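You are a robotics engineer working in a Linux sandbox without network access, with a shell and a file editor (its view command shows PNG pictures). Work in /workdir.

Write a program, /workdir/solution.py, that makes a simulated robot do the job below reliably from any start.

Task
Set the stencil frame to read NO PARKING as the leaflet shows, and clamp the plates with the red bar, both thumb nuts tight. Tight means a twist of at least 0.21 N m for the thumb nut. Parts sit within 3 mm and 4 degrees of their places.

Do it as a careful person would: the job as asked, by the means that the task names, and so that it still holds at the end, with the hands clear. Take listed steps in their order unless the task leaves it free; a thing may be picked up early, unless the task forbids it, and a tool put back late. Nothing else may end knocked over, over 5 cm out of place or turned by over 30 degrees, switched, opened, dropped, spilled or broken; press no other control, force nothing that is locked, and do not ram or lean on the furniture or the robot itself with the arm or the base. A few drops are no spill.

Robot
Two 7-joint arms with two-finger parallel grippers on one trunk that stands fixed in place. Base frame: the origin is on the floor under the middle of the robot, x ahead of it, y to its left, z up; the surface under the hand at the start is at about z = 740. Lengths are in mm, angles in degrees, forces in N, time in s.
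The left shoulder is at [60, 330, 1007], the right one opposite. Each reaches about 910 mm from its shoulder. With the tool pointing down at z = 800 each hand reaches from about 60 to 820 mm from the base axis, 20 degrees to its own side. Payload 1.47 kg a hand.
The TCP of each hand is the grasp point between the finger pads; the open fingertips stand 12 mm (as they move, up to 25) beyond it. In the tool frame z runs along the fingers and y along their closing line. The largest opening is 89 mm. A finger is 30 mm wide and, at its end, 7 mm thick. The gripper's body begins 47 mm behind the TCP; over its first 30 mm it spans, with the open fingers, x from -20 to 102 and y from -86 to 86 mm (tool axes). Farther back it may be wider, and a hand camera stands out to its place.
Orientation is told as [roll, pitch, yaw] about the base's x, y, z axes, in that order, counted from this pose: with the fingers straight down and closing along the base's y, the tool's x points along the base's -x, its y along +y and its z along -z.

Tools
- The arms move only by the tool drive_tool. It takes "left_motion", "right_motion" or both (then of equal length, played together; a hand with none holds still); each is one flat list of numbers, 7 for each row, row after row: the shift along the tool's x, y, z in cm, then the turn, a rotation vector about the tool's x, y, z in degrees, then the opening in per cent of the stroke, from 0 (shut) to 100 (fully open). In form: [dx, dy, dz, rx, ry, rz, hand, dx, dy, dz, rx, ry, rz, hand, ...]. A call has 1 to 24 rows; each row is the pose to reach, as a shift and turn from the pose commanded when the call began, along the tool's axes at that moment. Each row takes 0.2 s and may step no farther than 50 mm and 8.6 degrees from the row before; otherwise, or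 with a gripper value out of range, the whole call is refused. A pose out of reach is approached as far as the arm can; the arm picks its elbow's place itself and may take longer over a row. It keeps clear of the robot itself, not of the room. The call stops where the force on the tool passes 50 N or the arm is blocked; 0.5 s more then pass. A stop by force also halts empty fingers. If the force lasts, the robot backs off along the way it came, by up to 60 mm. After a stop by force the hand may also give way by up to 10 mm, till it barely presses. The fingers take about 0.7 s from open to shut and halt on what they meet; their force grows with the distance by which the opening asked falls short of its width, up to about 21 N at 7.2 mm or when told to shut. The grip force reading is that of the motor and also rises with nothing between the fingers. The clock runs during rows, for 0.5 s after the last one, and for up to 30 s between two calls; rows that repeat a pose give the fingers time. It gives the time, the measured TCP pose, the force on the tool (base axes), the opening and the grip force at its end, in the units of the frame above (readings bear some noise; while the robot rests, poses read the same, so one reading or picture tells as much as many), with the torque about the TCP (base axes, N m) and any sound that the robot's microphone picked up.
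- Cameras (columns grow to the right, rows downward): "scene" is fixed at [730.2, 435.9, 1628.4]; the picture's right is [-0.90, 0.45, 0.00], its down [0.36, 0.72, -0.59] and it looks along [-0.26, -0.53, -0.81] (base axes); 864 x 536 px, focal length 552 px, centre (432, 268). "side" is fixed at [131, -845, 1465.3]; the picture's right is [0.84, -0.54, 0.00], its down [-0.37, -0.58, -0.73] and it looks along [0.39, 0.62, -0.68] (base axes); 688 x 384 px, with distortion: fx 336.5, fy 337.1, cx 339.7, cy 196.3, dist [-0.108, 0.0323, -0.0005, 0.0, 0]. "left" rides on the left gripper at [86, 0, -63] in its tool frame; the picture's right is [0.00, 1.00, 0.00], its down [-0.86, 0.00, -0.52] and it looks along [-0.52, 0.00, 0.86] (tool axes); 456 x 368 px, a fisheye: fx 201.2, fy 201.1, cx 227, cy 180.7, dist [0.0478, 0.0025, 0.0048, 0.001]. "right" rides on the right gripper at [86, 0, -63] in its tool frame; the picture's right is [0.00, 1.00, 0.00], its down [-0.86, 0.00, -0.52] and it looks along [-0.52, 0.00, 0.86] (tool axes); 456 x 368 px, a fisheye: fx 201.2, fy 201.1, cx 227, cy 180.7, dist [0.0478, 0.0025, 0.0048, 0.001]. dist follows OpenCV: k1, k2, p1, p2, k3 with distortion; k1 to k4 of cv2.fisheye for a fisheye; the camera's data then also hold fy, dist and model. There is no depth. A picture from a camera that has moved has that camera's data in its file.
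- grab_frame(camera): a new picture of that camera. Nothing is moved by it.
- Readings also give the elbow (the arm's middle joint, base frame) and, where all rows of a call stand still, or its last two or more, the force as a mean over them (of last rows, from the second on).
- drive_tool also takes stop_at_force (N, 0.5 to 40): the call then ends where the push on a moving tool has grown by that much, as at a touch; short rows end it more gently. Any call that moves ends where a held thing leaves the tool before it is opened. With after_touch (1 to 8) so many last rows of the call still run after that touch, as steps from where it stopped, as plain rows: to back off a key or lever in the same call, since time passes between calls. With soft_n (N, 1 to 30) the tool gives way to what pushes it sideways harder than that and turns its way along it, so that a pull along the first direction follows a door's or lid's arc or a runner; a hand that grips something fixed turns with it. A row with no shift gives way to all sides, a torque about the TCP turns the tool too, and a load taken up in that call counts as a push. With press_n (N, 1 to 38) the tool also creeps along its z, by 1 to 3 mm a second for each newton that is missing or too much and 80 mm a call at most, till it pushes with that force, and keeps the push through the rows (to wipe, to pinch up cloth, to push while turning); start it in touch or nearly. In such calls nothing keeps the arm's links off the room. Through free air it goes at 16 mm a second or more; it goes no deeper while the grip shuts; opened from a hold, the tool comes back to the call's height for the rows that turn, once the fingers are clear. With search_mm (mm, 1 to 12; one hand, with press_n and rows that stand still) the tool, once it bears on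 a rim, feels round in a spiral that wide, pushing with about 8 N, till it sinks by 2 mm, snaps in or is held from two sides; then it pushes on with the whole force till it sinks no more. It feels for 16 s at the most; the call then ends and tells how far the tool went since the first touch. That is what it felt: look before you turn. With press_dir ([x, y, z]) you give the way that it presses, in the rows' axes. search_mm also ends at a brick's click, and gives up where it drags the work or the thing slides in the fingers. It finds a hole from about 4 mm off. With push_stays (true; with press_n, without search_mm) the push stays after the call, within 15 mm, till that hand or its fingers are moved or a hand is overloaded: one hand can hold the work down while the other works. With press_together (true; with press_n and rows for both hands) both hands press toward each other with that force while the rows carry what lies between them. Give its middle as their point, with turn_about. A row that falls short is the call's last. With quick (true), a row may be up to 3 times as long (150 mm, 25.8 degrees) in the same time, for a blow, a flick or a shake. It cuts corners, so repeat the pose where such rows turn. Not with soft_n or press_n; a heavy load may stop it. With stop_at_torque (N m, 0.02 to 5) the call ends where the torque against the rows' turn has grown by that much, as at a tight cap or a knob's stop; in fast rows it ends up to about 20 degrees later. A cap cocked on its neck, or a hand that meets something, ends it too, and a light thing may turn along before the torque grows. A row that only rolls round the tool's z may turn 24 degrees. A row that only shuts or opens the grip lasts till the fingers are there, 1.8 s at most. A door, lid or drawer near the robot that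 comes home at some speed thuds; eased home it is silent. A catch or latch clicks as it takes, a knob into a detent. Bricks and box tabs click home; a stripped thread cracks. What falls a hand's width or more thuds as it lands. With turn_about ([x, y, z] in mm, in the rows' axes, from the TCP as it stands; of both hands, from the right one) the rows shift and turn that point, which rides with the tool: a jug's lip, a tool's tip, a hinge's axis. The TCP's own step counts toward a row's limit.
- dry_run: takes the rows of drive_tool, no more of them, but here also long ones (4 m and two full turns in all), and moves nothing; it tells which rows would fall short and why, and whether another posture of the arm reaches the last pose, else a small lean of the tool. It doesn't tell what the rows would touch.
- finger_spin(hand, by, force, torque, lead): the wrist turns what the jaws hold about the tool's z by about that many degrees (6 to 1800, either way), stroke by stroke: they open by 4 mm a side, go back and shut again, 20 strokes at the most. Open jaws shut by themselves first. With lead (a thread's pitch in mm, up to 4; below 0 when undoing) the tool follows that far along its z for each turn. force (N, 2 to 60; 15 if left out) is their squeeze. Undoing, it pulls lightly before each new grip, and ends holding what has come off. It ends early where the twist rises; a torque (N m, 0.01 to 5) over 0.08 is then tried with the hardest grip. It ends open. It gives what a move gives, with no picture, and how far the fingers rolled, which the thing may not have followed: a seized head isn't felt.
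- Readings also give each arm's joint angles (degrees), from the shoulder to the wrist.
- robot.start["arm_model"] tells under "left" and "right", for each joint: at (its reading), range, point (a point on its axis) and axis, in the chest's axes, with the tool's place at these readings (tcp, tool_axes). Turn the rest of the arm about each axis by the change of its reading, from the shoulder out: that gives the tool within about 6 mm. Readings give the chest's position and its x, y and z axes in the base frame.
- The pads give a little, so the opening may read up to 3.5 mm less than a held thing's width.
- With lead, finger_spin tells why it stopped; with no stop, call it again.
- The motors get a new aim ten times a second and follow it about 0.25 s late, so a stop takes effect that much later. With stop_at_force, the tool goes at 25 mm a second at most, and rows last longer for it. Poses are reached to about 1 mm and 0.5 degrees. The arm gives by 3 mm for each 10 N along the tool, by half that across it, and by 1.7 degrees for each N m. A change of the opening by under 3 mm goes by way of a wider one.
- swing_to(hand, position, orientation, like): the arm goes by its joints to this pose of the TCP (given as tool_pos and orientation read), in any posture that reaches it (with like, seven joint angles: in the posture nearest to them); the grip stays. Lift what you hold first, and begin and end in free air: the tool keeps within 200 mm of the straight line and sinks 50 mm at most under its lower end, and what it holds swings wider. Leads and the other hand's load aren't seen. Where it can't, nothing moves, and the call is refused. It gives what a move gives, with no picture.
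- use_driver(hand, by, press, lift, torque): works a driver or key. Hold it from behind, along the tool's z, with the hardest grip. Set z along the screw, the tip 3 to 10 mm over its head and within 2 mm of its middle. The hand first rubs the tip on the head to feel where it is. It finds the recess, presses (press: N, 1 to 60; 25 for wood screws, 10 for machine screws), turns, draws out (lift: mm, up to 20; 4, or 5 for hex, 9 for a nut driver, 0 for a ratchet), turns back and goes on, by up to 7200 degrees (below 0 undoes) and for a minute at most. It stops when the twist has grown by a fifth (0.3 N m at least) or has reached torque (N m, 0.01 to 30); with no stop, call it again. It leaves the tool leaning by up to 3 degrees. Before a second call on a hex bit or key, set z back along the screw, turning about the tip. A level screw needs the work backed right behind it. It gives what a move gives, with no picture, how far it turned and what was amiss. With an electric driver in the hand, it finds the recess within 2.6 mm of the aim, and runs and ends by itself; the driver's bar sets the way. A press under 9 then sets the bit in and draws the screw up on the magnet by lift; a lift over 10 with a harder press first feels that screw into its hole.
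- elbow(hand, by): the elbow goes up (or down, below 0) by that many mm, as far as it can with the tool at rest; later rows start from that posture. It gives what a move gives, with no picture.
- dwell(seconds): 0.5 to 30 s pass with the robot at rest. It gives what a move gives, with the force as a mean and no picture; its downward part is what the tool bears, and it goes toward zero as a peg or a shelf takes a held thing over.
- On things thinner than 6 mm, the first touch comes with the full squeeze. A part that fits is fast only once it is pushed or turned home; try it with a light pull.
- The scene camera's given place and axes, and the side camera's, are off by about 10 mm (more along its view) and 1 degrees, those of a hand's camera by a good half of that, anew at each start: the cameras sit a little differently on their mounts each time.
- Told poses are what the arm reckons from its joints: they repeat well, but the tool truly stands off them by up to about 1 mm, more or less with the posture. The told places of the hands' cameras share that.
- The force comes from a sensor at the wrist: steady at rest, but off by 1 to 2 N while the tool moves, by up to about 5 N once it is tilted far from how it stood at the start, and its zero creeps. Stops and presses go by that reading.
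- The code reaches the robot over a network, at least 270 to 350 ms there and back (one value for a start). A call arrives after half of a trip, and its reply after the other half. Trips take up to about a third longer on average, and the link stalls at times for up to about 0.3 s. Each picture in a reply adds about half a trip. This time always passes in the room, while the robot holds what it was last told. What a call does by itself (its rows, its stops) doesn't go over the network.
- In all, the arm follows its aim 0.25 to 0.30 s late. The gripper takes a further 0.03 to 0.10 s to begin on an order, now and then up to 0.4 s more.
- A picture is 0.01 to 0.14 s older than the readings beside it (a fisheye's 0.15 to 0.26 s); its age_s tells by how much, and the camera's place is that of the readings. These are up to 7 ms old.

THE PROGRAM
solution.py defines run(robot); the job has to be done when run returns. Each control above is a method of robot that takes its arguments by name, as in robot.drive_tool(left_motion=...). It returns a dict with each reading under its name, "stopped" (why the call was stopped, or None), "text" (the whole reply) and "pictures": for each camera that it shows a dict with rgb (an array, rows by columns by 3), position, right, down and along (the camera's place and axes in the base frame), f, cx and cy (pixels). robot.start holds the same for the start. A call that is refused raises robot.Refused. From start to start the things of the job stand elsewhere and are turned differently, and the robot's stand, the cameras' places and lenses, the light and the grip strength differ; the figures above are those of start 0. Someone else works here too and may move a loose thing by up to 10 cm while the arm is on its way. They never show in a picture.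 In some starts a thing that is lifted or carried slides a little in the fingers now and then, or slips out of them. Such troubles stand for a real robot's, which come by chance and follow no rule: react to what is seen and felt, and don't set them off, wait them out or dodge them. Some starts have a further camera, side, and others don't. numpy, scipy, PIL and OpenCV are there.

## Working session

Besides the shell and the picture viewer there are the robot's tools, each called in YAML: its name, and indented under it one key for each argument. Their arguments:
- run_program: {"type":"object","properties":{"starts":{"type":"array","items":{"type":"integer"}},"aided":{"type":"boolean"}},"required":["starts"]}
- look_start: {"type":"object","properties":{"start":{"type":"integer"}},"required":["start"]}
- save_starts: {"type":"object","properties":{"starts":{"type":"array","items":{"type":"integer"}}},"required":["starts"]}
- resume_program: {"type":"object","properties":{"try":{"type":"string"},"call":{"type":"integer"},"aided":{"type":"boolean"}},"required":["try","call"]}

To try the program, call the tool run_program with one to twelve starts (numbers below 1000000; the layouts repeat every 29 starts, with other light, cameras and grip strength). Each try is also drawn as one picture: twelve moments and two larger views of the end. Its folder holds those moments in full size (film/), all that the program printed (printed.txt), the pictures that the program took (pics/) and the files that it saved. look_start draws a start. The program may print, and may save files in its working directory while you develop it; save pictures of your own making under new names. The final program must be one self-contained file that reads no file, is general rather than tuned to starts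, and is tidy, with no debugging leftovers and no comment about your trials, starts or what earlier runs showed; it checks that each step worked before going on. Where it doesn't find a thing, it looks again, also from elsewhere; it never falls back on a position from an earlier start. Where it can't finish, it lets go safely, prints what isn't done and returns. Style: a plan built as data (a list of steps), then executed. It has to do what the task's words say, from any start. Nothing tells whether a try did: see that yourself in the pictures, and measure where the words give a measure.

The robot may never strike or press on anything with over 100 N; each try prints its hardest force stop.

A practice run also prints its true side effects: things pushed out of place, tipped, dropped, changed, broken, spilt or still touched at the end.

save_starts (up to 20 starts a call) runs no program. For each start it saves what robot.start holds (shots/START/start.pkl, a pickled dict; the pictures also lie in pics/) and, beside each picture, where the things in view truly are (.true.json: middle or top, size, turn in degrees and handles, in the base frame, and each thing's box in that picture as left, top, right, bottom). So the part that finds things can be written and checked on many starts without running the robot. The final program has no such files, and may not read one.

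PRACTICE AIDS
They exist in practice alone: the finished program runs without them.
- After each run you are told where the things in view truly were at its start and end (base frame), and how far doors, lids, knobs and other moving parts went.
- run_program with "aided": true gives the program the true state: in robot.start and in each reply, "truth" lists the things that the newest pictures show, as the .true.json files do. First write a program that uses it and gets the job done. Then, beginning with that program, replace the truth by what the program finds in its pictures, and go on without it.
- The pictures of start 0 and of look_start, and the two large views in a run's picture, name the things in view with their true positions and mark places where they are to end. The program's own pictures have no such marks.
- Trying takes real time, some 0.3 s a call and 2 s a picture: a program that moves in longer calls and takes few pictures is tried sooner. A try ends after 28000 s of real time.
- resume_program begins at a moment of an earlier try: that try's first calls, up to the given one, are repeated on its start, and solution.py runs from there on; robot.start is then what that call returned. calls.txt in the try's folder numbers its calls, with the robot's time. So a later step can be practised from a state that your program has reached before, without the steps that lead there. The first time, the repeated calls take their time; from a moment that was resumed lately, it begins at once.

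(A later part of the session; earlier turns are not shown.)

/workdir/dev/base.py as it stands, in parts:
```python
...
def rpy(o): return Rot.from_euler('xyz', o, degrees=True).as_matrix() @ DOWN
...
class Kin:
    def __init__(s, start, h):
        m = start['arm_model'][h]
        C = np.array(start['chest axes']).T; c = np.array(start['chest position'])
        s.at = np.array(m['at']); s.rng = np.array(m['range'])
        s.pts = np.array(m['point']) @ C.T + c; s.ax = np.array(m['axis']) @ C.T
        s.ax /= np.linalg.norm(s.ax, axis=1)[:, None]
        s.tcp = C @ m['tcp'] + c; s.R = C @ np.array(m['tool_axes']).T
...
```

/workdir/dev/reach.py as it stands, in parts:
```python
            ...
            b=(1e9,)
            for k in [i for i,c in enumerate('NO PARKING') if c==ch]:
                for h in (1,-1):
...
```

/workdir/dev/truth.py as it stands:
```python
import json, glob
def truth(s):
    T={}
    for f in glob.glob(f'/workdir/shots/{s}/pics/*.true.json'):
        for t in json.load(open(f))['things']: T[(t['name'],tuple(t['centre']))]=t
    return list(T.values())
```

save_starts:
  starts: [29,30,31,32,34,39,41,44,53,57,63,68,82,111,140,1000,2001,3002,40003,500004]

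```text
shots/29: start.pkl, pics/000_scene.true.json, pics/000_right.true.json, pics/000_left.true.json, pics/000_side.true.json
shots/30: start.pkl, pics/000_scene.true.json, pics/000_right.true.json, pics/000_left.true.json, pics/000_side.true.json
shots/31: start.pkl, pics/000_scene.true.json, pics/000_right.true.json, pics/000_left.true.json, pics/000_side.true.json
shots/32: start.pkl, pics/000_scene.true.json, pics/000_right.true.json, pics/000_left.true.json, pics/000_side.true.json
shots/34: start.pkl, pics/000_scene.true.json, pics/000_right.true.json, pics/000_left.true.json, pics/000_side.true.json
shots/39: start.pkl, pics/000_scene.true.json, pics/000_right.true.json, pics/000_left.true.json, pics/000_side.true.json
shots/41: start.pkl, pics/000_scene.true.json, pics/000_right.true.json, pics/000_left.true.json, pics/000_side.true.json
shots/44: start.pkl, pics/000_scene.true.json, pics/000_right.true.json, pics/000_left.true.json, pics/000_side.true.json
shots/53: start.pkl, pics/000_scene.true.json, pics/000_right.true.json, pics/000_left.true.json, pics/000_side.true.json
shots/57: start.pkl, pics/000_scene.true.json, pics/000_right.true.json, pics/000_left.true.json, pics/000_side.true.json
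shots/63: start.pkl, pics/000_scene.true.json, pics/000_right.true.json, pics/000_left.true.json, pics/000_side.true.json
shots/68: start.pkl, pics/000_scene.true.json, pics/000_right.true.json, pics/000_left.true.json, pics/000_side.true.json
shots/82: start.pkl, pics/000_scene.true.json, pics/000_right.true.json, pics/000_left.true.json, pics/000_side.true.json
shots/111: start.pkl, pics/000_scene.true.json, pics/000_right.true.json, pics/000_left.true.json, pics/000_side.true.json
shots/140: start.pkl, pics/000_scene.true.json, pics/000_right.true.json, pics/000_left.true.json, pics/000_side.true.json
shots/1000: start.pkl, pics/000_scene.true.json, pics/000_right.true.json, pics/000_left.true.json, pics/000_side.true.json
shots/2001: start.pkl, pics/000_scene.true.json, pics/000_right.true.json, pics/000_left.true.json, pics/000_side.true.json
shots/3002: start.pkl, pics/000_scene.true.json, pics/000_right.true.json, pics/000_left.true.json, pics/000_side.true.json
shots/40003: start.pkl, pics/000_scene.true.json, pics/000_right.true.json, pics/000_left.true.json, pics/000_side.true.json
shots/500004: start.pkl, pics/000_scene.true.json, pics/000_right.true.json, pics/000_left.true.json, pics/000_side.true.json
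```

```bash
mkdir -p /workdir/src && cd /workdir && cat > src/a_see.py <<'EOF'
"""Set the stencil frame to NO PARKING and clamp the plates with the red bar and its two thumb nuts.

The parts are found by fitting their edges to pictures of the hand cameras, which are first
calibrated on the frame. PLAN, at the end of the file, lists the leaflet's steps; each is carried
out, checked and, if need be, tried again. Lengths are in mm, angles in degrees, poses are 4 x 4.
"""
from dataclasses import dataclass
from itertools import combinations, product

import cv2
import numpy as np
from numpy.linalg import inv, norm
from scipy.ndimage import gaussian_filter1d
from scipy.optimize import least_squares
from scipy.spatial.transform import Rotation


# ---------------------------------------------------------------------------------------- geometry

def pose(shift=(0, 0, 0), turn=(0, 0, 0)):
    """The pose with this origin and this rotation vector."""
    result = np.eye(4)
    result[:3, :3] = Rotation.from_rotvec(turn, degrees=True).as_matrix()
    result[:3, 3] = shift
    return result


def offset(first, second):
    """Shift and rotation vector that lead from one pose to another, in the first one's axes."""
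    step = inv(first) @ second
    return np.r_[step[:3, 3], Rotation.from_matrix(step[:3, :3]).as_rotvec(degrees=True)]


def placed(where, points):
    return np.asarray(points, float) @ where[:3, :3].T + where[:3, 3]


def raised(where, height):
    return pose((0, 0, height)) @ where


def on_table(x, y, yaw):
    return pose((x, y, TABLE), (0, 0, yaw))


def yaw_of(where):
    return np.degrees(np.arctan2(where[1, 0], where[0, 0]))


def tilt_of(where):
    """The angle between a pose's z axis and the plumb line."""
    return np.degrees(np.arccos(min(1.0, abs(where[2, 2]))))


def apart(first, second):
    """The distance between two poses as seen from above."""
    return norm(first[:2, 3] - second[:2, 3])


def unit(vectors):
    return vectors / (norm(vectors, axis=-1, keepdims=True) + 1e-12)


def corners(boxes):
    return np.array([corner for box in boxes for corner in product(*box)], float)


def rays_hit(eye, points, boxes, length=1.0):
    """Which rays from the eye through the points meet a box, within so many times their length."""
    hit = np.zeros(len(points), bool)
    way = points - eye
    way[np.abs(way) < 1e-9] = 1e-9
    for box in boxes:
        low, high = (np.array(box, float).T - eye)[:, None] / way
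        enter, leave = np.minimum(low, high).max(1), np.maximum(low, high).min(1)
        hit |= (enter < leave) & (leave > 0) & (enter < length)
    return hit


# ------------------------------------------------------------------------------------------- parts
# A part's origin is the middle of its underside. On plates and frame, x runs along the text and
# y towards the letters' tops. Boxes are given by their ranges in x, y and z.

TABLE = 740.0
TEXT = "NO PARKING"
POCKET_PITCH = 51.0
POCKET_FLOOR = 4.0
RIM_TOP = 10.5
STUD_X, STUD_Y, STUD_TOP = 271.0, -34.3, 36.0
SHEET = 1.5
TAB_Y = 43.5
BAR_HEIGHT = 16.0
LEAFLET_SLOPE = 62.0

GREY, BRASS, RED, BLUE = range(4)

O_HALF = [(2, 27.5), (5, 27.5), (12, 20.5), (12, -9), (5, -16), (2, -16)]
O_OTHER_HALF = [(-x, y) for x, y in O_HALF]
STEM = [(-12, -17), (-12, 29)]
BOWL = [(-3, 27.5), (6, 27.5), (12, 21.5), (12, 10), (6, 4), (-3, 4)]
STROKES = {
    " ": [],
    "N": [STEM, [(-10, 28), (10, -16)], [(12, -17), (12, 29)]],
    "O": [O_HALF[1:-1], O_OTHER_HALF[1:-1]],
    "P": [STEM, BOWL],
    "A": [[(-12, -17), (-0.5, 29)], [(5, 15), (12, -17)], [(0, -5), (8, -5)]],
    "R": [STEM, BOWL, [(3, 1), (11.5, -17)]],
    "K": [STEM, [(-3, 8), (10.5, 29)], [(-1, 9), (11.5, -17)]],
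    "I": [[(0, -16), (0, 27.5)], [(-6.5, 27.5), (6.5, 27.5)], [(-6.5, -16), (6.5, -16)]],
    "G": [O_OTHER_HALF[1:-1], [(4, 27.5), (6, 27.5), (11, 21.5)], [(6, 3), (12, 3), (12, -9), (5, -16)]],
}


def edge_points(points, tangent, falling, colour, faces=((0, 0, 0), (0, 0, 0))):
    """Rows of: point, tangent, the way in which the colour falls off, two face normals, colour.

    Points with face normals count only while they lie on the part's outline."""
    columns = [points, tangent, falling, *faces, [colour]]
    return np.hstack([np.broadcast_to(c, (len(points), np.shape(c)[-1])) for c in columns]).astype(float)


def line(start, end, spacing, *rest):
    start, end = np.array(start, float), np.array(end, float)
    count = int(norm(end - start) / spacing)
    share = (np.arange(count) + 1.0) / (count + 1)
    return edge_points(start + share[:, None] * (end - start), unit(end - start), *rest)


def circle(centre, radius, sense, colour, cap=None):
    angle = np.radians(np.arange(0, 360, 11.25))
    out = np.c_[np.cos(angle), np.sin(angle), 0 * angle]
    faces = [(out, (0, 0, cap))] if cap else []
    return edge_points(centre + radius * out, np.cross(out, (0, 0, 1)), sense * out, colour, *faces)


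def outline(box, colour):
    """The twelve edges of a box."""
    edges = []
    for (a, b), i, j in product(combinations(range(3), 2), (0, 1), (0, 1)):
        ends = np.array(box, float).T
        ends[:, a], ends[:, b] = box[a][i], box[b][j]
        faces = np.eye(3)[a] * (2 * i - 1), np.eye(3)[b] * (2 * j - 1)
        edges.append(line(*ends, 3.5 + norm(ends[1] - ends[0]) / 100, faces[0] + faces[1], colour, faces))
    return edges


def frame_edges():
    edges = [line((-289, -47.6, RIM_TOP), (289, -47.6, RIM_TOP), 12, (0, 1, 0), GREY)]
    for side in (-1, 1):
        edges.append(line((-289, side * 51.3, RIM_TOP), (289, side * 51.3, RIM_TOP), 12, (0, side, 0), GREY))
        edges.append(line((side * 289, -45, POCKET_FLOOR), (side * 289, 45, POCKET_FLOOR), 3, (side, 0, 0), GREY))
    for index in range(len(TEXT)):
        window = placed(pocket(index), [(-20.5, -24.2, 0), (20.5, -24.2, 0), (20.5, 36, 0), (-20.5, 36, 0)])
        for start, end in zip(window, np.roll(window, -1, 0)):
            edges.append(line(start, end, 10, np.cross((0, 0, 1), end - start), GREY))
    return edges


def pocket(index):
    """Where the plate for this letter of the text belongs in the frame."""
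    return pose(((index - (len(TEXT) - 1) / 2) * POCKET_PITCH, 0, POCKET_FLOOR))


class Shape:
    def __init__(self, boxes, edges, screens=None):
        self.boxes = boxes
        self.edges = np.vstack(edges)
        self.screens = boxes if screens is None else screens  # what may hide its own edges


PLATE_BOXES = [((-23.6, 23.6), (-45.1, 45.1), (0.8, SHEET)), ((-19.5, 19.5), (42, 45), (SHEET, 20))]
BAR_BOX = ((-286, 286), (-9, 9), (0, BAR_HEIGHT))
HANDLES = [(sorted((side * 266, side * 284)), (-8, 40), (POCKET_FLOOR, 23)) for side in (-1, 1)]
STUDS = [((x - 3, x + 3), (STUD_Y - 3, STUD_Y + 3), (POCKET_FLOOR, STUD_TOP)) for x in (-STUD_X, STUD_X)]
DIVIDERS = [((x - 1.2, x + 1.2), (-23, 46), (POCKET_FLOOR, RIM_TOP)) for x in POCKET_PITCH * np.arange(-5, 6)]

PLATE = Shape(PLATE_BOXES, [edge for box in PLATE_BOXES for edge in outline(box, BRASS)])
FRAME = Shape([((-289, 289), (-53, 53), (0, RIM_TOP))] + HANDLES + STUDS, frame_edges(), HANDLES + STUDS + DIVIDERS)
BAR = Shape([BAR_BOX], outline(BAR_BOX, RED))
NUT = Shape([((-14, 14), (-14, 14), (0, 18))],
            [circle((0, 0, 18), 5.5, -1, BLUE), circle((0, 0, 17.5), 13.3, 1, BLUE, cap=1),
             circle((0, 0, 6.3), 13.3, 1, BLUE, cap=-1)], [])
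# The leaflet's origin is the middle of its lower edge; y runs up the sheet and z out of it.
LEAFLET = Shape([((-210, 210), (0, 297), (-3, 0))],
                [line((-210, 0, 0), (210, 0, 0), 15, (0, -1, 0), GREY)]
                + [line((x, 0, 0), (x, 200, 0), 10, (x, 0, 0), GREY) for x in (-210, 210)], [])


# ------------------------------------------------------------------------------------------ seeing

CAMERA_MOUNT = pose((86, 0, -63), (0, -31.1, 0)) @ pose(turn=(0, 0, 90))

# How far a fit may stray from its first guess: along and about the part's x, y and z.
LYING = (20, 20, 0.7, 0.15, 0.15, 20)
ANYHOW = (20, 20, 15, 15, 15, 20)


def fingertip(opening):
    """How far the fingertips stand beyond the TCP."""
    return np.interp(opening, (0, 26, 40, 65, 89), (25, 25, 24, 20, 12.5))


def hand_boxes(opening):
    """What of the hand shows in its own camera, in the tool's axes."""
    tip, half = fingertip(opening), opening / 2
    boxes = [((-45, 45), (-90, 90), (-150, -45))]
    for side in (-1, 1):
        for inner, outer, width, back in ((-0.5, 9, 16, -1), (-0.5, 17, 17, 16), (-3, 45, 20, 44)):
            across = sorted((side * (half + inner), side * (half + outer)))
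            boxes.append(((-width, width), across, (-60, tip - back)))
    return boxes


class View:
    """A picture from a hand's fisheye camera."""

    def __init__(self, picture, arm):
        self.arm = arm
        self.hand = hand_boxes(arm.opening)
        self.focal = np.array([picture["f"], picture["fy"]])
        self.centre = np.array([picture["cx"], picture["cy"]])
        self.lens = np.r_[np.asarray(picture["dist"])[::-1], 1.0]
        axes = Rotation.from_matrix(np.c_[picture["right"], picture["down"], picture["along"]])
        self.tool = pose(picture["position"], axes.as_rotvec(degrees=True)) @ inv(CAMERA_MOUNT)
        self.tool[:3, 3] = arm.pose[:3, 3]

        rgb = np.asarray(picture["rgb"], np.float32)
        patches = cv2.blur(rgb, (5, 5))[::4, ::4].reshape(-1, 3)
        plain = patches[(patches.min(1) > np.maximum(25, 0.6 * patches.max(1))) & (patches.max(1) < 240)]
        red, green, blue = cv2.split(rgb / np.median(plain / plain[:, 1:2], axis=0))
        self.colours = [np.minimum(np.minimum(red, green), blue), green - blue - 0.2 * (red - green),
                        red - green - 0.5 * (green - blue), blue - red]
        self.colours[BRASS] -= np.maximum(green - red, 0)
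        self.light = np.maximum(red, blue) + 25

    @property
    def camera(self):
        return self.tool @ self.arm.mount

    def project(self, points):
        local = placed(inv(self.camera), points)
        aside = norm(local[..., :2], axis=-1, keepdims=True) + 1e-9
        angle = np.arctan2(aside, local[..., 2:])
        return self.centre + self.focal * local[..., :2] / aside * angle * np.polyval(self.lens, angle ** 2)

    def in_picture(self, pixels):
        inside = (pixels > 5) & (pixels < np.array(self.light.shape[::-1]) - 6)
        return inside.all(-1) & (norm((pixels - self.centre) / self.focal, axis=-1) < 1.09)

    def shows(self, points, screens=()):
        """Which points are in the picture and hidden by neither the hand nor a (pose, boxes) pair."""
        shown = self.in_picture(self.project(points))
        for where, boxes in [(self.tool, self.hand), *screens]:
            back = inv(where)
            shown[shown] = ~rays_hit(placed(back, self.camera[:3, 3]), placed(back, points[shown]), boxes)
        return shown

    def share(self, colour):
        """A picture of how surely each pixel has that colour, from 0 to 1."""
        return np.clip((self.colours[colour] / self.light - 0.08) / 0.14, 0, 1)

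    def match_edges(self, shape, where, span, screens):
        """Seek the shape's edges within span mm of where they should be.

        Gives for each point in view: how it moves across its edge as the part moves, how many
        pixels off the edge was found, and whether it was."""
        point, tangent, falling, face_a, face_b, colour = np.hsplit(shape.edges, [3, 6, 9, 12, 15])
        eye = placed(inv(where), self.camera[:3, 3])
        sight = unit(eye - point)
        across = unit(np.cross(tangent, sight))
        across *= np.sign((across * falling).sum(1, keepdims=True))
        turning = (face_a * sight).sum(1) * (face_b * sight).sum(1) < 0
        keep = np.where(face_a.any(1), turning & ~rays_hit(eye, point + 1.5 * across, shape.screens, 2.0),
                        ~rays_hit(eye, point - across, shape.screens))
        keep &= ~rays_hit(eye, point + 0.2 * across, shape.screens)
        keep &= (sight @ where[2, :3] > 0.4) & self.shows(placed(where, point), screens)
        if not keep.any():
            return np.zeros((0, 6)), np.zeros(0), np.zeros(0, bool)
        point, tangent, across, colour = point[keep], tangent[keep], across[keep], colour[keep, 0]

        pixel = self.project(placed(where, point))
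        along = unit(self.project(placed(where, point + 0.1 * tangent)) - pixel)
        normal = along[:, ::-1] * (1, -1)
        scale = 10 * ((self.project(placed(where, point + 0.1 * across)) - pixel) * normal).sum(1, keepdims=True)
        normal, scale = normal * np.sign(scale), np.abs(scale)
        reach = np.maximum(span * scale, 2.0)
        steps = np.arange(-np.ceil(reach.max()) - 2.5, np.ceil(reach.max()) + 2.6, 0.25)
        profile = np.zeros((len(point), len(steps)))
        for which in np.unique(colour):
            rows = colour == which
            for beside in (-1.5, -0.5, 0.5, 1.5):
                grid = (pixel + beside * along)[rows, None] + steps[:, None] * normal[rows, None]
                profile[rows] += sample(self.colours[int(which)], grid) / 4

        slope = -gaussian_filter1d(profile, 2.5, axis=1, order=1)
        peaks = (slope >= np.roll(slope, 1, 1)) & (slope >= np.roll(slope, -1, 1)) & (np.abs(steps) <= reach)
        rows = np.arange(len(point))
        best = 9 + np.argmax((peaks * slope * (1 - 0.4 * np.abs(steps) / reach))[:, 9:-9], axis=1)
        before, at, after = (slope[rows, best + k] for k in (-1, 0, 1))
        miss = steps[best] + 0.125 * (before - after) / np.minimum(before - 2 * at + after, -1e-6)
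        inner, outer = profile[rows, best - 8], profile[rows, best + 8]
        found = peaks[rows, best] & (inner - outer > np.maximum(9, np.where(colour == GREY, 0.12, 0.4) * inner))
        return scale * np.c_[across, np.radians(np.cross(point, across))], miss, found


def sample(image, pixels):
    return cv2.remap(image, pixels.astype(np.float32), None, cv2.INTER_LINEAR, borderMode=cv2.BORDER_REPLICATE)


@dataclass
class Fit:
    pose: np.ndarray
    support: float  # the share of the edge points in view that lie on an edge in the picture


def fit(shape, guess, views, slack, span=6.0, screens=()):
    """Move the shape from the guessed pose till its edges lie on those in the pictures."""
    where, firmness = guess, 1 / np.array(slack, float) ** 2
    for reach in (span, span, span / 2, span / 4, 1.0, 1.0):
        matches = [view.match_edges(shape, where, reach, screens) for view in views]
        motion, miss, found = (np.concatenate(column) for column in zip(*matches))
        if found.sum() < 12:
            return Fit(guess, 0.0)
        motion, miss, step = motion[found], miss[found], np.zeros(6)
        strayed = offset(guess, where)
        scale = norm(motion[:, :3], axis=1)
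        for narrowing in (1, 2, 3, 5, 8):
            tolerance = np.maximum(0.3, scale * reach / narrowing)
            weighted = motion.T * 6 / (1 + ((miss - motion @ step) / tolerance) ** 2) ** 2
            step = np.linalg.solve(weighted @ motion + np.diag(firmness), weighted @ miss - firmness * strayed)
        where = where @ pose(step[:3], step[3:])
    return Fit(where, np.sum(np.abs(miss - motion @ step) < 0.4 + 0.6 * scale) / len(found))


def best_of(fits):
    return max(fits, key=lambda found: found.support, default=Fit(np.eye(4), 0.0))


class TopView:
    """A level grid in front of the robot, on which pictures are laid and searched for patterns."""
    CELL = 3.0

    def __init__(self, height, near=None, radius=0):
        low, high = ((120, -900), (1080, 900)) if near is None else (near[:2, 3] - radius, near[:2, 3] + radius)
        x, y = np.meshgrid(*(np.arange(a, b, self.CELL) for a, b in zip(low, high)))
        self.points = np.dstack([x, y, np.full_like(x, TABLE + height)])

    def lay(self, views, image_of):
        """The mean of what the views show of each cell; steep, close views count most."""
        total, weights = np.zeros((2, *self.points.shape[:2]), np.float32)
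        coarse = self.points[1::3, 1::3]
        for view in views:
            sight = view.camera[:3, 3] - coarse
            weight = view.shows(coarse.reshape(-1, 3)).reshape(coarse.shape[:2]) * unit(sight)[..., 2] ** 6
            weight = cv2.resize(weight, total.shape[::-1], interpolation=cv2.INTER_NEAREST)
            total += weight * sample(image_of(view), view.project(self.points))
            weights += weight
        return total / np.maximum(weights, 1e-9), weights > 0.003

    def search(self, image, pattern, yaws, count, spacing):
        """The poses at which the image is most like the pattern, best first, with their scores.

        The pattern is painted from rectangles (x range, y range, 1 for high or -1 for low)."""
        half = int(max(np.hypot(np.abs(xs).max(), np.abs(ys).max()) for xs, ys, _ in pattern) / self.CELL) + 1
        cells = self.CELL * np.dstack(np.meshgrid(*[np.arange(-half, half + 1)] * 2))
        score, best_yaw = np.full(image.shape, -1, np.float32), np.zeros(image.shape)
        for yaw in yaws:
            x, y = np.moveaxis(cells @ pose(turn=(0, 0, yaw))[:2, :2], 2, 0)
            paint = np.zeros(x.shape, np.float32)
            for xs, ys, value in pattern:
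                paint[(x > xs[0]) & (x < xs[1]) & (y > ys[0]) & (y < ys[1])] = value
            paint /= np.where(paint > 0, np.sum(paint > 0), np.sum(paint < 0))
            match = cv2.filter2D(image.astype(np.float32), -1, paint, borderType=cv2.BORDER_CONSTANT)
            best_yaw[match > score] = yaw
            score = np.maximum(score, match)
        places = []
        while len(places) < count and score.max() > 0.12:
            cell = np.unravel_index(score.argmax(), score.shape)
            places.append(on_table(*self.points[cell][:2], best_yaw[cell]))
            score[norm(self.points - self.points[cell], axis=2) < spacing] = -1
        return places


def find_frame(view, slack, near=None, filled=(), screens=()):
    """The frame: light metal round ten dark windows, with the studs' rail the wider one."""
    top = TopView(POCKET_FLOOR, near, 420)
    grey, shown = top.lay([view], lambda v: np.log(cv2.blur(v.colours[GREY], (2, 2)) + 10))
    ground = cv2.morphologyEx(cv2.blur(np.where(shown, grey, 9), (3, 3)), cv2.MORPH_OPEN, np.ones((15, 15)))
    pattern = [((-304, 304), (-66, 66), -1), ((-289, 289), (-52, 52), 1)]
    for index in range(len(TEXT)):
        x = pocket(index)[0, 3]
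        pattern.append(((x - 23, x + 23), (-45, 45), -1) if index in filled else ((x - 20, x + 20), (-24, 36), -1))
    yaws = np.arange(0, 180, 2) if near is None else yaw_of(near) + np.arange(-20, 21, 2)
    metal = shown * np.clip((grey - ground) / 0.4, 0, 1)
    guesses = [guess for half_turn in ((0, 180) if near is None else (0,))
               for guess in top.search(metal, pattern, yaws + half_turn, 3, 30)]
    return best_of(fit(FRAME, guess, [view], slack, span, screens) for guess in guesses for span in (4, 10))


def find_leaflet(views):
    """The leaflet: a white sheet that rises from the dark table."""
    top = TopView(0)
    grey, shown = top.lay(views, lambda view: view.colours[GREY])
    white = shown * (np.clip(grey / np.percentile(grey[shown], 35) - 1.2, 0, 1) - 0.5)
    pattern = [((-250, 250), (-30, 20), -1), ((-210, 210), (0, 40), 1)]
    guesses = top.search(white, pattern, np.arange(-135, -44, 3), 6, 60)
    return best_of(fit(LEAFLET, guess @ pose((0, 0, 2), (LEAFLET_SLOPE, 0, 0)), views, (20, 20, 20, 2, 5, 5), 15)
                   for guess in guesses)


def stencil(letter):
    """The letter's cut-out as a picture over LETTER_GRID."""
    fine = np.zeros(8 * np.array(LETTER_GRID.shape[:2]), np.uint8)
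    for stroke in STROKES[letter]:
        cv2.polylines(fine, [np.int32((stroke - LETTER_GRID[0, 0, :2]) * 4 + 4)], False, 255, 25)
    return cv2.GaussianBlur(fine, (0, 0), 4)[4::8, 4::8].ravel() / 255


LETTER_GRID = np.dstack(np.meshgrid(np.arange(-19.0, 20, 2), np.arange(-37.0, 38, 2), SHEET))
STENCILS = {letter: stencil(letter) for letter in STROKES}


def read_letter(where, views, screens):
    """The letter cut into the plate at this pose, and by how much it differs from its stencil."""
    points = placed(where, LETTER_GRID).reshape(-1, 3)
    total, weights = np.zeros((2, len(points)))
    for view in views:
        sight = view.camera[:3, 3] - where[:3, 3]
        sharpness = (max(0.0, sight @ where[:3, 2]) * 1e4 / norm(sight) ** 3) ** 2
        weight = sharpness * view.shows(points, [(where, PLATE_BOXES[1:]), *screens])
        if weight.any():
            brass = sample(view.colours[BRASS] / view.light, view.project(points)[None])[0]
            total += weight * np.clip(1.25 - 1.6 * brass / max(0.1, np.percentile(brass[weight > 0], 70)), 0, 1)
            weights += weight
    shown = weights > 0
    if shown.mean() < 0.6:
        return None, 1.0
    cut = total[shown] / weights[shown]
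    differences = {letter: np.mean((cut - cutout[shown]) ** 2) for letter, cutout in STENCILS.items()}
    return min(differences.items(), key=lambda item: item[1])


def fit_loose(shape, guess, views, screens, span=6.0):
    """Fit a part as lying flat or, where that is clearly worse, as lying askew on something."""
    flat = fit(shape, guess, views, LYING, span, screens)
    if flat.support > 0.9:
        return flat
    askew = best_of(fit(shape, start, views, ANYHOW, 1.5 * span, screens) for start in (guess, flat.pose))
    return askew if askew.support > flat.support + 0.1 else flat


def find_plates(views, screens, near=None):
    """All plates in view, as pairs of letter and pose."""
    top = TopView(SHEET, near, 200)
    brass, _ = top.lay(views, lambda view: view.share(BRASS))
    pattern = [((-32, 32), (-54, 54), -1), ((-23.5, 23.5), (-45, 45), 1), ((-15, 15), (-30, 30), 0)]
    plates = []
    for guess in top.search(brass, pattern, range(0, 180, 6), 16, 44):
        close = sorted(views, key=lambda view: apart(view.camera, guess))
        close = [view for view in close if view.shows(placed(guess, corners(PLATE.boxes)), screens).mean() > 0.5][:3]
        readings = []
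        for half_turn in (0, 180) if close else ():
            found = fit_loose(PLATE, guess @ pose(turn=(0, 0, half_turn)), close, screens)
            letter, difference = read_letter(found.pose, close, screens)
            if found.support > 0.6 and difference < 0.06:
                readings.append((found.support - 5 * difference, letter, found.pose))
        if readings:
            plates.append(max(readings, key=lambda reading: reading[0])[1:])
    return plates


def find_bar(views, screens):
    top = TopView(BAR_HEIGHT - 3)
    red, _ = top.lay(views, lambda view: view.share(RED))
    pattern = [((-330, 330), (-25, 25), -1), ((-286, 286), (-11, 11), 1)]
    found = best_of(fit_loose(BAR, guess, views, screens, 12)
                    for guess in top.search(red, pattern, np.arange(0, 180, 1.5), 1, 50))
    return [found.pose] if found.support > 0.5 else []


def find_nuts(views, screens, near=None):
    top = TopView(14, near, 200)
    blue, _ = top.lay(views, lambda view: view.share(BLUE))
    pattern = [((-26, 26), (-26, 26), -1), ((-19, 19), (-19, 19), 0), ((-13, 13), (-13, 13), 1)]
    fits = [fit_loose(NUT, guess, views, screens) for guess in top.search(blue, pattern, [0], 5, 26)]
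    return [found.pose for found in fits if found.support > 0.6]
EOF
cat > dev/t1.py <<'EOF'
import sys,pickle,time,glob; sys.path.insert(0,'/workdir/src')
from a_see import *
from truth import truth
from base import rpy
from types import SimpleNamespace as NS
np.set_printoptions(precision=1,suppress=True,linewidth=200)
def mkview(pic,st,h,arm=None):
    a=arm or NS(mount=CAMERA_MOUNT); a.opening=st[h+'_opening']; a.pose=pose(st[h+'_tool_pos']); a.pose[:3,:3]=rpy(st[h+'_orientation'])
    return View(pic,a)
if __name__=='__main__':
    offs=[]
    for s in sorted(int(p.split('/')[-1]) for p in glob.glob('shots/*')):
        d=pickle.load(open(f'shots/{s}/start.pkl','rb')); T=truth(s); F=[t for t in T if 'frame' in t['name']][0]
        out=f"{s} {F['centre']}"
        for h in ('left','right'):
            p=d['pictures'][h]; v=mkview(p,d,h); t=time.time()
            c=np.eye(4); c[:3,:3]=np.c_[p['right'],p['down'],p['along']]; c[:3,3]=p['position']
            offs.append(offset(v.arm.pose,c@inv(CAMERA_MOUNT)))
            f=find_frame(v,(20,20,10,1.5,1.5,5))
            out+=f" | {f.support:.2f} {offset(on_table(*F['centre'][:2],F['yaw']),f.pose)[[0,1,2,5]]}"
        print(out,f'{time.time()-t:.1f}s')
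    np.set_printoptions(precision=3); print(np.mean(offs,0),np.std(offs,0))
EOF
python3 dev/t1.py
```

```text
0 [388.0, -145.0, 758.0] | 0.88 [-1.  -5.7 -9.7 -0. ] | 0.82 [-0.1  2.2  5.8 -0.1] 2.1s
1 [523.0, -93.0, 758.0] | 0.80 [ 1.8  2.6 -9.3  0.5] | 0.73 [ 2.8 -4.7  2.6  0.4] 2.1s
2 [524.0, 24.0, 758.0] | 0.66 [-3.9  4.2 -9.2  0.4] | 0.72 [3.2 0.4 8.4 0.6] 2.1s
3 [456.0, -68.0, 758.0] | 0.82 [ 8.7 -3.7  4.4 -0.7] | 0.80 [ 1.1 -3.7 12.2 -0.5] 2.1s
4 [516.0, -124.0, 758.0] | 0.72 [ 1.9  1.5 -1.3 -0.4] | 0.74 [-0.8 -2.2 10.7  0.2] 2.1s
5 [560.0, -144.0, 758.0] | 0.64 [ 5.4  8.2 -2.9 -0.5] | 0.60 [ 2.5  0.8 -8.4  0.1] 2.3s
6 [514.0, 36.0, 758.0] | 0.76 [-14.3 -13.1  10.2   0.5] | 0.73 [ 5.8 -9.4  1.7  0.1] 2.1s
7 [408.0, -100.0, 758.0] | 0.69 [-3.8 -2.4 -0.3  0.2] | 0.81 [ 0.2  5.6  1.2 -0.4] 2.1s
8 [491.0, 16.0, 758.0] | 0.79 [ 7.4 -1.2  7.5  0.6] | 0.69 [3.9 0.5 2.7 0.1] 2.0s
9 [471.0, -35.0, 758.0] | 0.82 [ -4.2   2.6 -17.8   0.4] | 0.76 [-1.  -4.4  9.1  0.6] 2.0s
10 [565.0, -68.0, 758.0] | 0.80 [ 0.2  0.9 -3.6  0.7] | 0.53 [106.6   4.3  -5.3  -0.6] 2.0s
11 [512.0, 73.0, 758.0] | 0.72 [ 0.2  5.7 -0.8  0. ] | 0.72 [ 2.4 -3.6  6.1 -0. ] 2.0s
12 [398.0, -43.0, 758.0] | 0.98 [-7.6  0.3 -6.4 -0. ] | 0.84 [ 2.8  4.2 -4.9  0.5] 2.1s
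13 [413.0, 34.0, 758.0] | 0.83 [ 6.8 -4.9 -5.9 -0.4] | 0.76 [-3.6  1.9 -1.2 -0.1] 2.1s
14 [503.0, -63.0, 758.0] | 0.71 [-2.4 -3.2  4.1 -0.7] | 0.76 [ 1.5 -0.1 -0.8 -0.1] 2.0s
15 [558.0, -50.0, 758.0] | 0.77 [ 4.4 -3.  -1.5 -0.7] | 0.73 [ 1.9 -6.3  4.1 -0.5] 2.0s
16 [542.0, -30.0, 758.0] | 0.73 [-6.   2.6 -0.4  1.1] | 0.74 [0.8 4.2 1.4 0.2] 2.0s
17 [539.0, -145.0, 758.0] | 0.81 [ 5.2 -2.2  2.1  0.5] | 0.78 [-2.6 -1.7 11.1  0.3] 2.1s
18 [447.0, -143.0, 758.0] | 0.85 [ 0.6 -1.6 -1.7 -0.5] | 0.74 [ 5.3 -5.2 -3.7 -0.8] 1.9s
19 [551.0, -25.0, 758.0] | 0.76 [-2.6  2.4 -7.  -0.4] | 0.62 [-26.3 -14.8  -1.3  -0. ] 1.8s
20 [443.0, -21.0, 758.0] | 0.95 [ 6.9 -3.6 -2.6  0.2] | 0.70 [ 4.2  4.8 -5.9  0. ] 1.9s
21 [402.0, -113.0, 758.0] | 0.84 [ 1.1 -3.1 -1.9  0.1] | 0.80 [-1.8 -4.4 12.1 -0.1] 2.0s
22 [530.0, -58.0, 758.0] | 0.75 [ -5.6   6.5 -14.    0.8] | 0.72 [ 5.8  2.7 -8.3  0.5] 2.0s
23 [395.0, -73.0, 758.0] | 0.87 [ 6.8 -4.9 -0.1  0.5] | 0.88 [-2.4 -6.2  5.6 -0.1] 2.0s
24 [383.0, -2.0, 758.0] | 0.82 [ 2.1  2.  -1.7 -0.2] | 0.82 [ 5.4 -0.3  1.1 -0.1] 2.1s
25 [496.0, -141.0, 758.0] | 0.79 [ 8.7 -0.6 12.3 -0.1] | 0.73 [ 0.8 -0.4 -5.6  0.2] 2.2s
26 [423.0, -118.0, 758.0] | 0.73 [-1.2 -2.4  6.9 -0.2] | 0.77 [-6.6  7.1  8.1 -0. ] 2.1s
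27 [459.0, -114.0, 758.0] | 0.80 [2.  3.1 1.7 0.3] | 0.78 [ 0.7 -4.3 -4.9 -0.3] 1.9s
28 [517.0, -124.0, 758.0] | 0.73 [ 0.8 -1.6 -3.6 -0.2] | 0.74 [ 3.4 -1.  -5.9 -0.7] 2.1s
29 [388.0, -145.0, 758.0] | 0.80 [ 12.4 -16.9  12.2   0. ] | 0.88 [-4.7 -1.1  7.3  0.1] 1.9s
30 [523.0, -93.0, 758.0] | 0.76 [  6.8  -3.6 -12.4   0.6] | 0.71 [-3.7  1.  -1.7  0.6] 1.9s
31 [524.0, 24.0, 758.0] | 0.62 [-6.  -4.  10.6  0.4] | 0.65 [ 6.5 -6.5  2.2 -0.6] 2.0s
32 [456.0, -68.0, 758.0] | 0.77 [-3.1  1.2  6.1  0. ] | 0.74 [ 1.3 -2.  -1.3 -0.3] 1.9s
34 [560.0, -144.0, 758.0] | 0.75 [-0.1  7.8  5.2 -0.1] | 0.51 [ 11.7 -15.4   3.8   1.1] 1.9s
39 [565.0, -68.0, 758.0] | 0.64 [-5.7 -1.8 -0.6 -0.8] | 0.73 [-2.   2.  -7.8 -0.1] 1.9s
41 [398.0, -43.0, 758.0] | 0.84 [-3.3 -2.3 -9.   0. ] | 0.86 [ 9.2 -3.7  2.8 -0.6] 2.0s
44 [558.0, -50.0, 758.0] | 0.70 [-2.4 -9.7  2.7 -0.3] | 0.64 [ 5.5  0.6 11.   0.6] 1.9s
53 [383.0, -2.0, 758.0] | 0.87 [-4.3 11.7  7.6 -0.5] | 0.78 [-1.2 -4.6 -4.9 -0.1] 1.9s
57 [517.0, -124.0, 758.0] | 0.79 [ 0.1 11.9 -7.1 -0. ] | 0.78 [-1.7 -4.   3.1  0.3] 1.9s
63 [560.0, -144.0, 758.0] | 0.78 [ 2.2 -9.7  4.9 -0.6] | 0.63 [-3.9  4.2 -5.9  0.2] 1.9s
68 [565.0, -68.0, 758.0] | 0.77 [ 5.9 -5.3  6.7 -0.1] | 0.66 [-3.1 -1.  -0.1  0.1] 1.8s
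82 [383.0, -2.0, 758.0] | 0.86 [-1.7 -1.8 -9.1  0. ] | 0.79 [ 1.9  6.7  4.  -0.1] 1.9s
111 [383.0, -2.0, 758.0] | 0.85 [ 2.   4.9 -9.7 -0.3] | 0.79 [-0.   1.5 -0.7 -0.2] 2.0s
140 [383.0, -2.0, 758.0] | 0.81 [-1.3  8.4 13.5 -0.5] | 0.80 [-0.7 -2.5 -9.4  0. ] 1.9s
1000 [503.0, -63.0, 758.0] | 0.76 [ 0.1 -0.2 -7.7 -0. ] | 0.78 [ 6.8 -3.7  2.3 -0.6] 1.9s
2001 [388.0, -145.0, 758.0] | 0.85 [ 6.7  6.  -2.5 -0.4] | 0.74 [-1.6  4.8  6.2 -0.2] 1.9s
3002 [558.0, -50.0, 758.0] | 0.78 [-0.1  4.9 -0.6  0.3] | 0.66 [ 4.8  0.9 -2.9 -1. ] 1.9s
40003 [398.0, -43.0, 758.0] | 0.69 [ 3.1 -2.3  2.7  0.5] | 0.78 [-1.9  0.1 -1.9  0.5] 1.8s
500004 [558.0, -50.0, 758.0] | 0.69 [ 2.6  0.6  5.7 -0.5] | 0.73 [ -1.5   7.1 -10.6  -0.7] 2.0s
[ 0.134  0.033  0.361 -0.006 -0.043 -0.003] [0.281 0.294 0.289 0.048 0.054 0.055]
```

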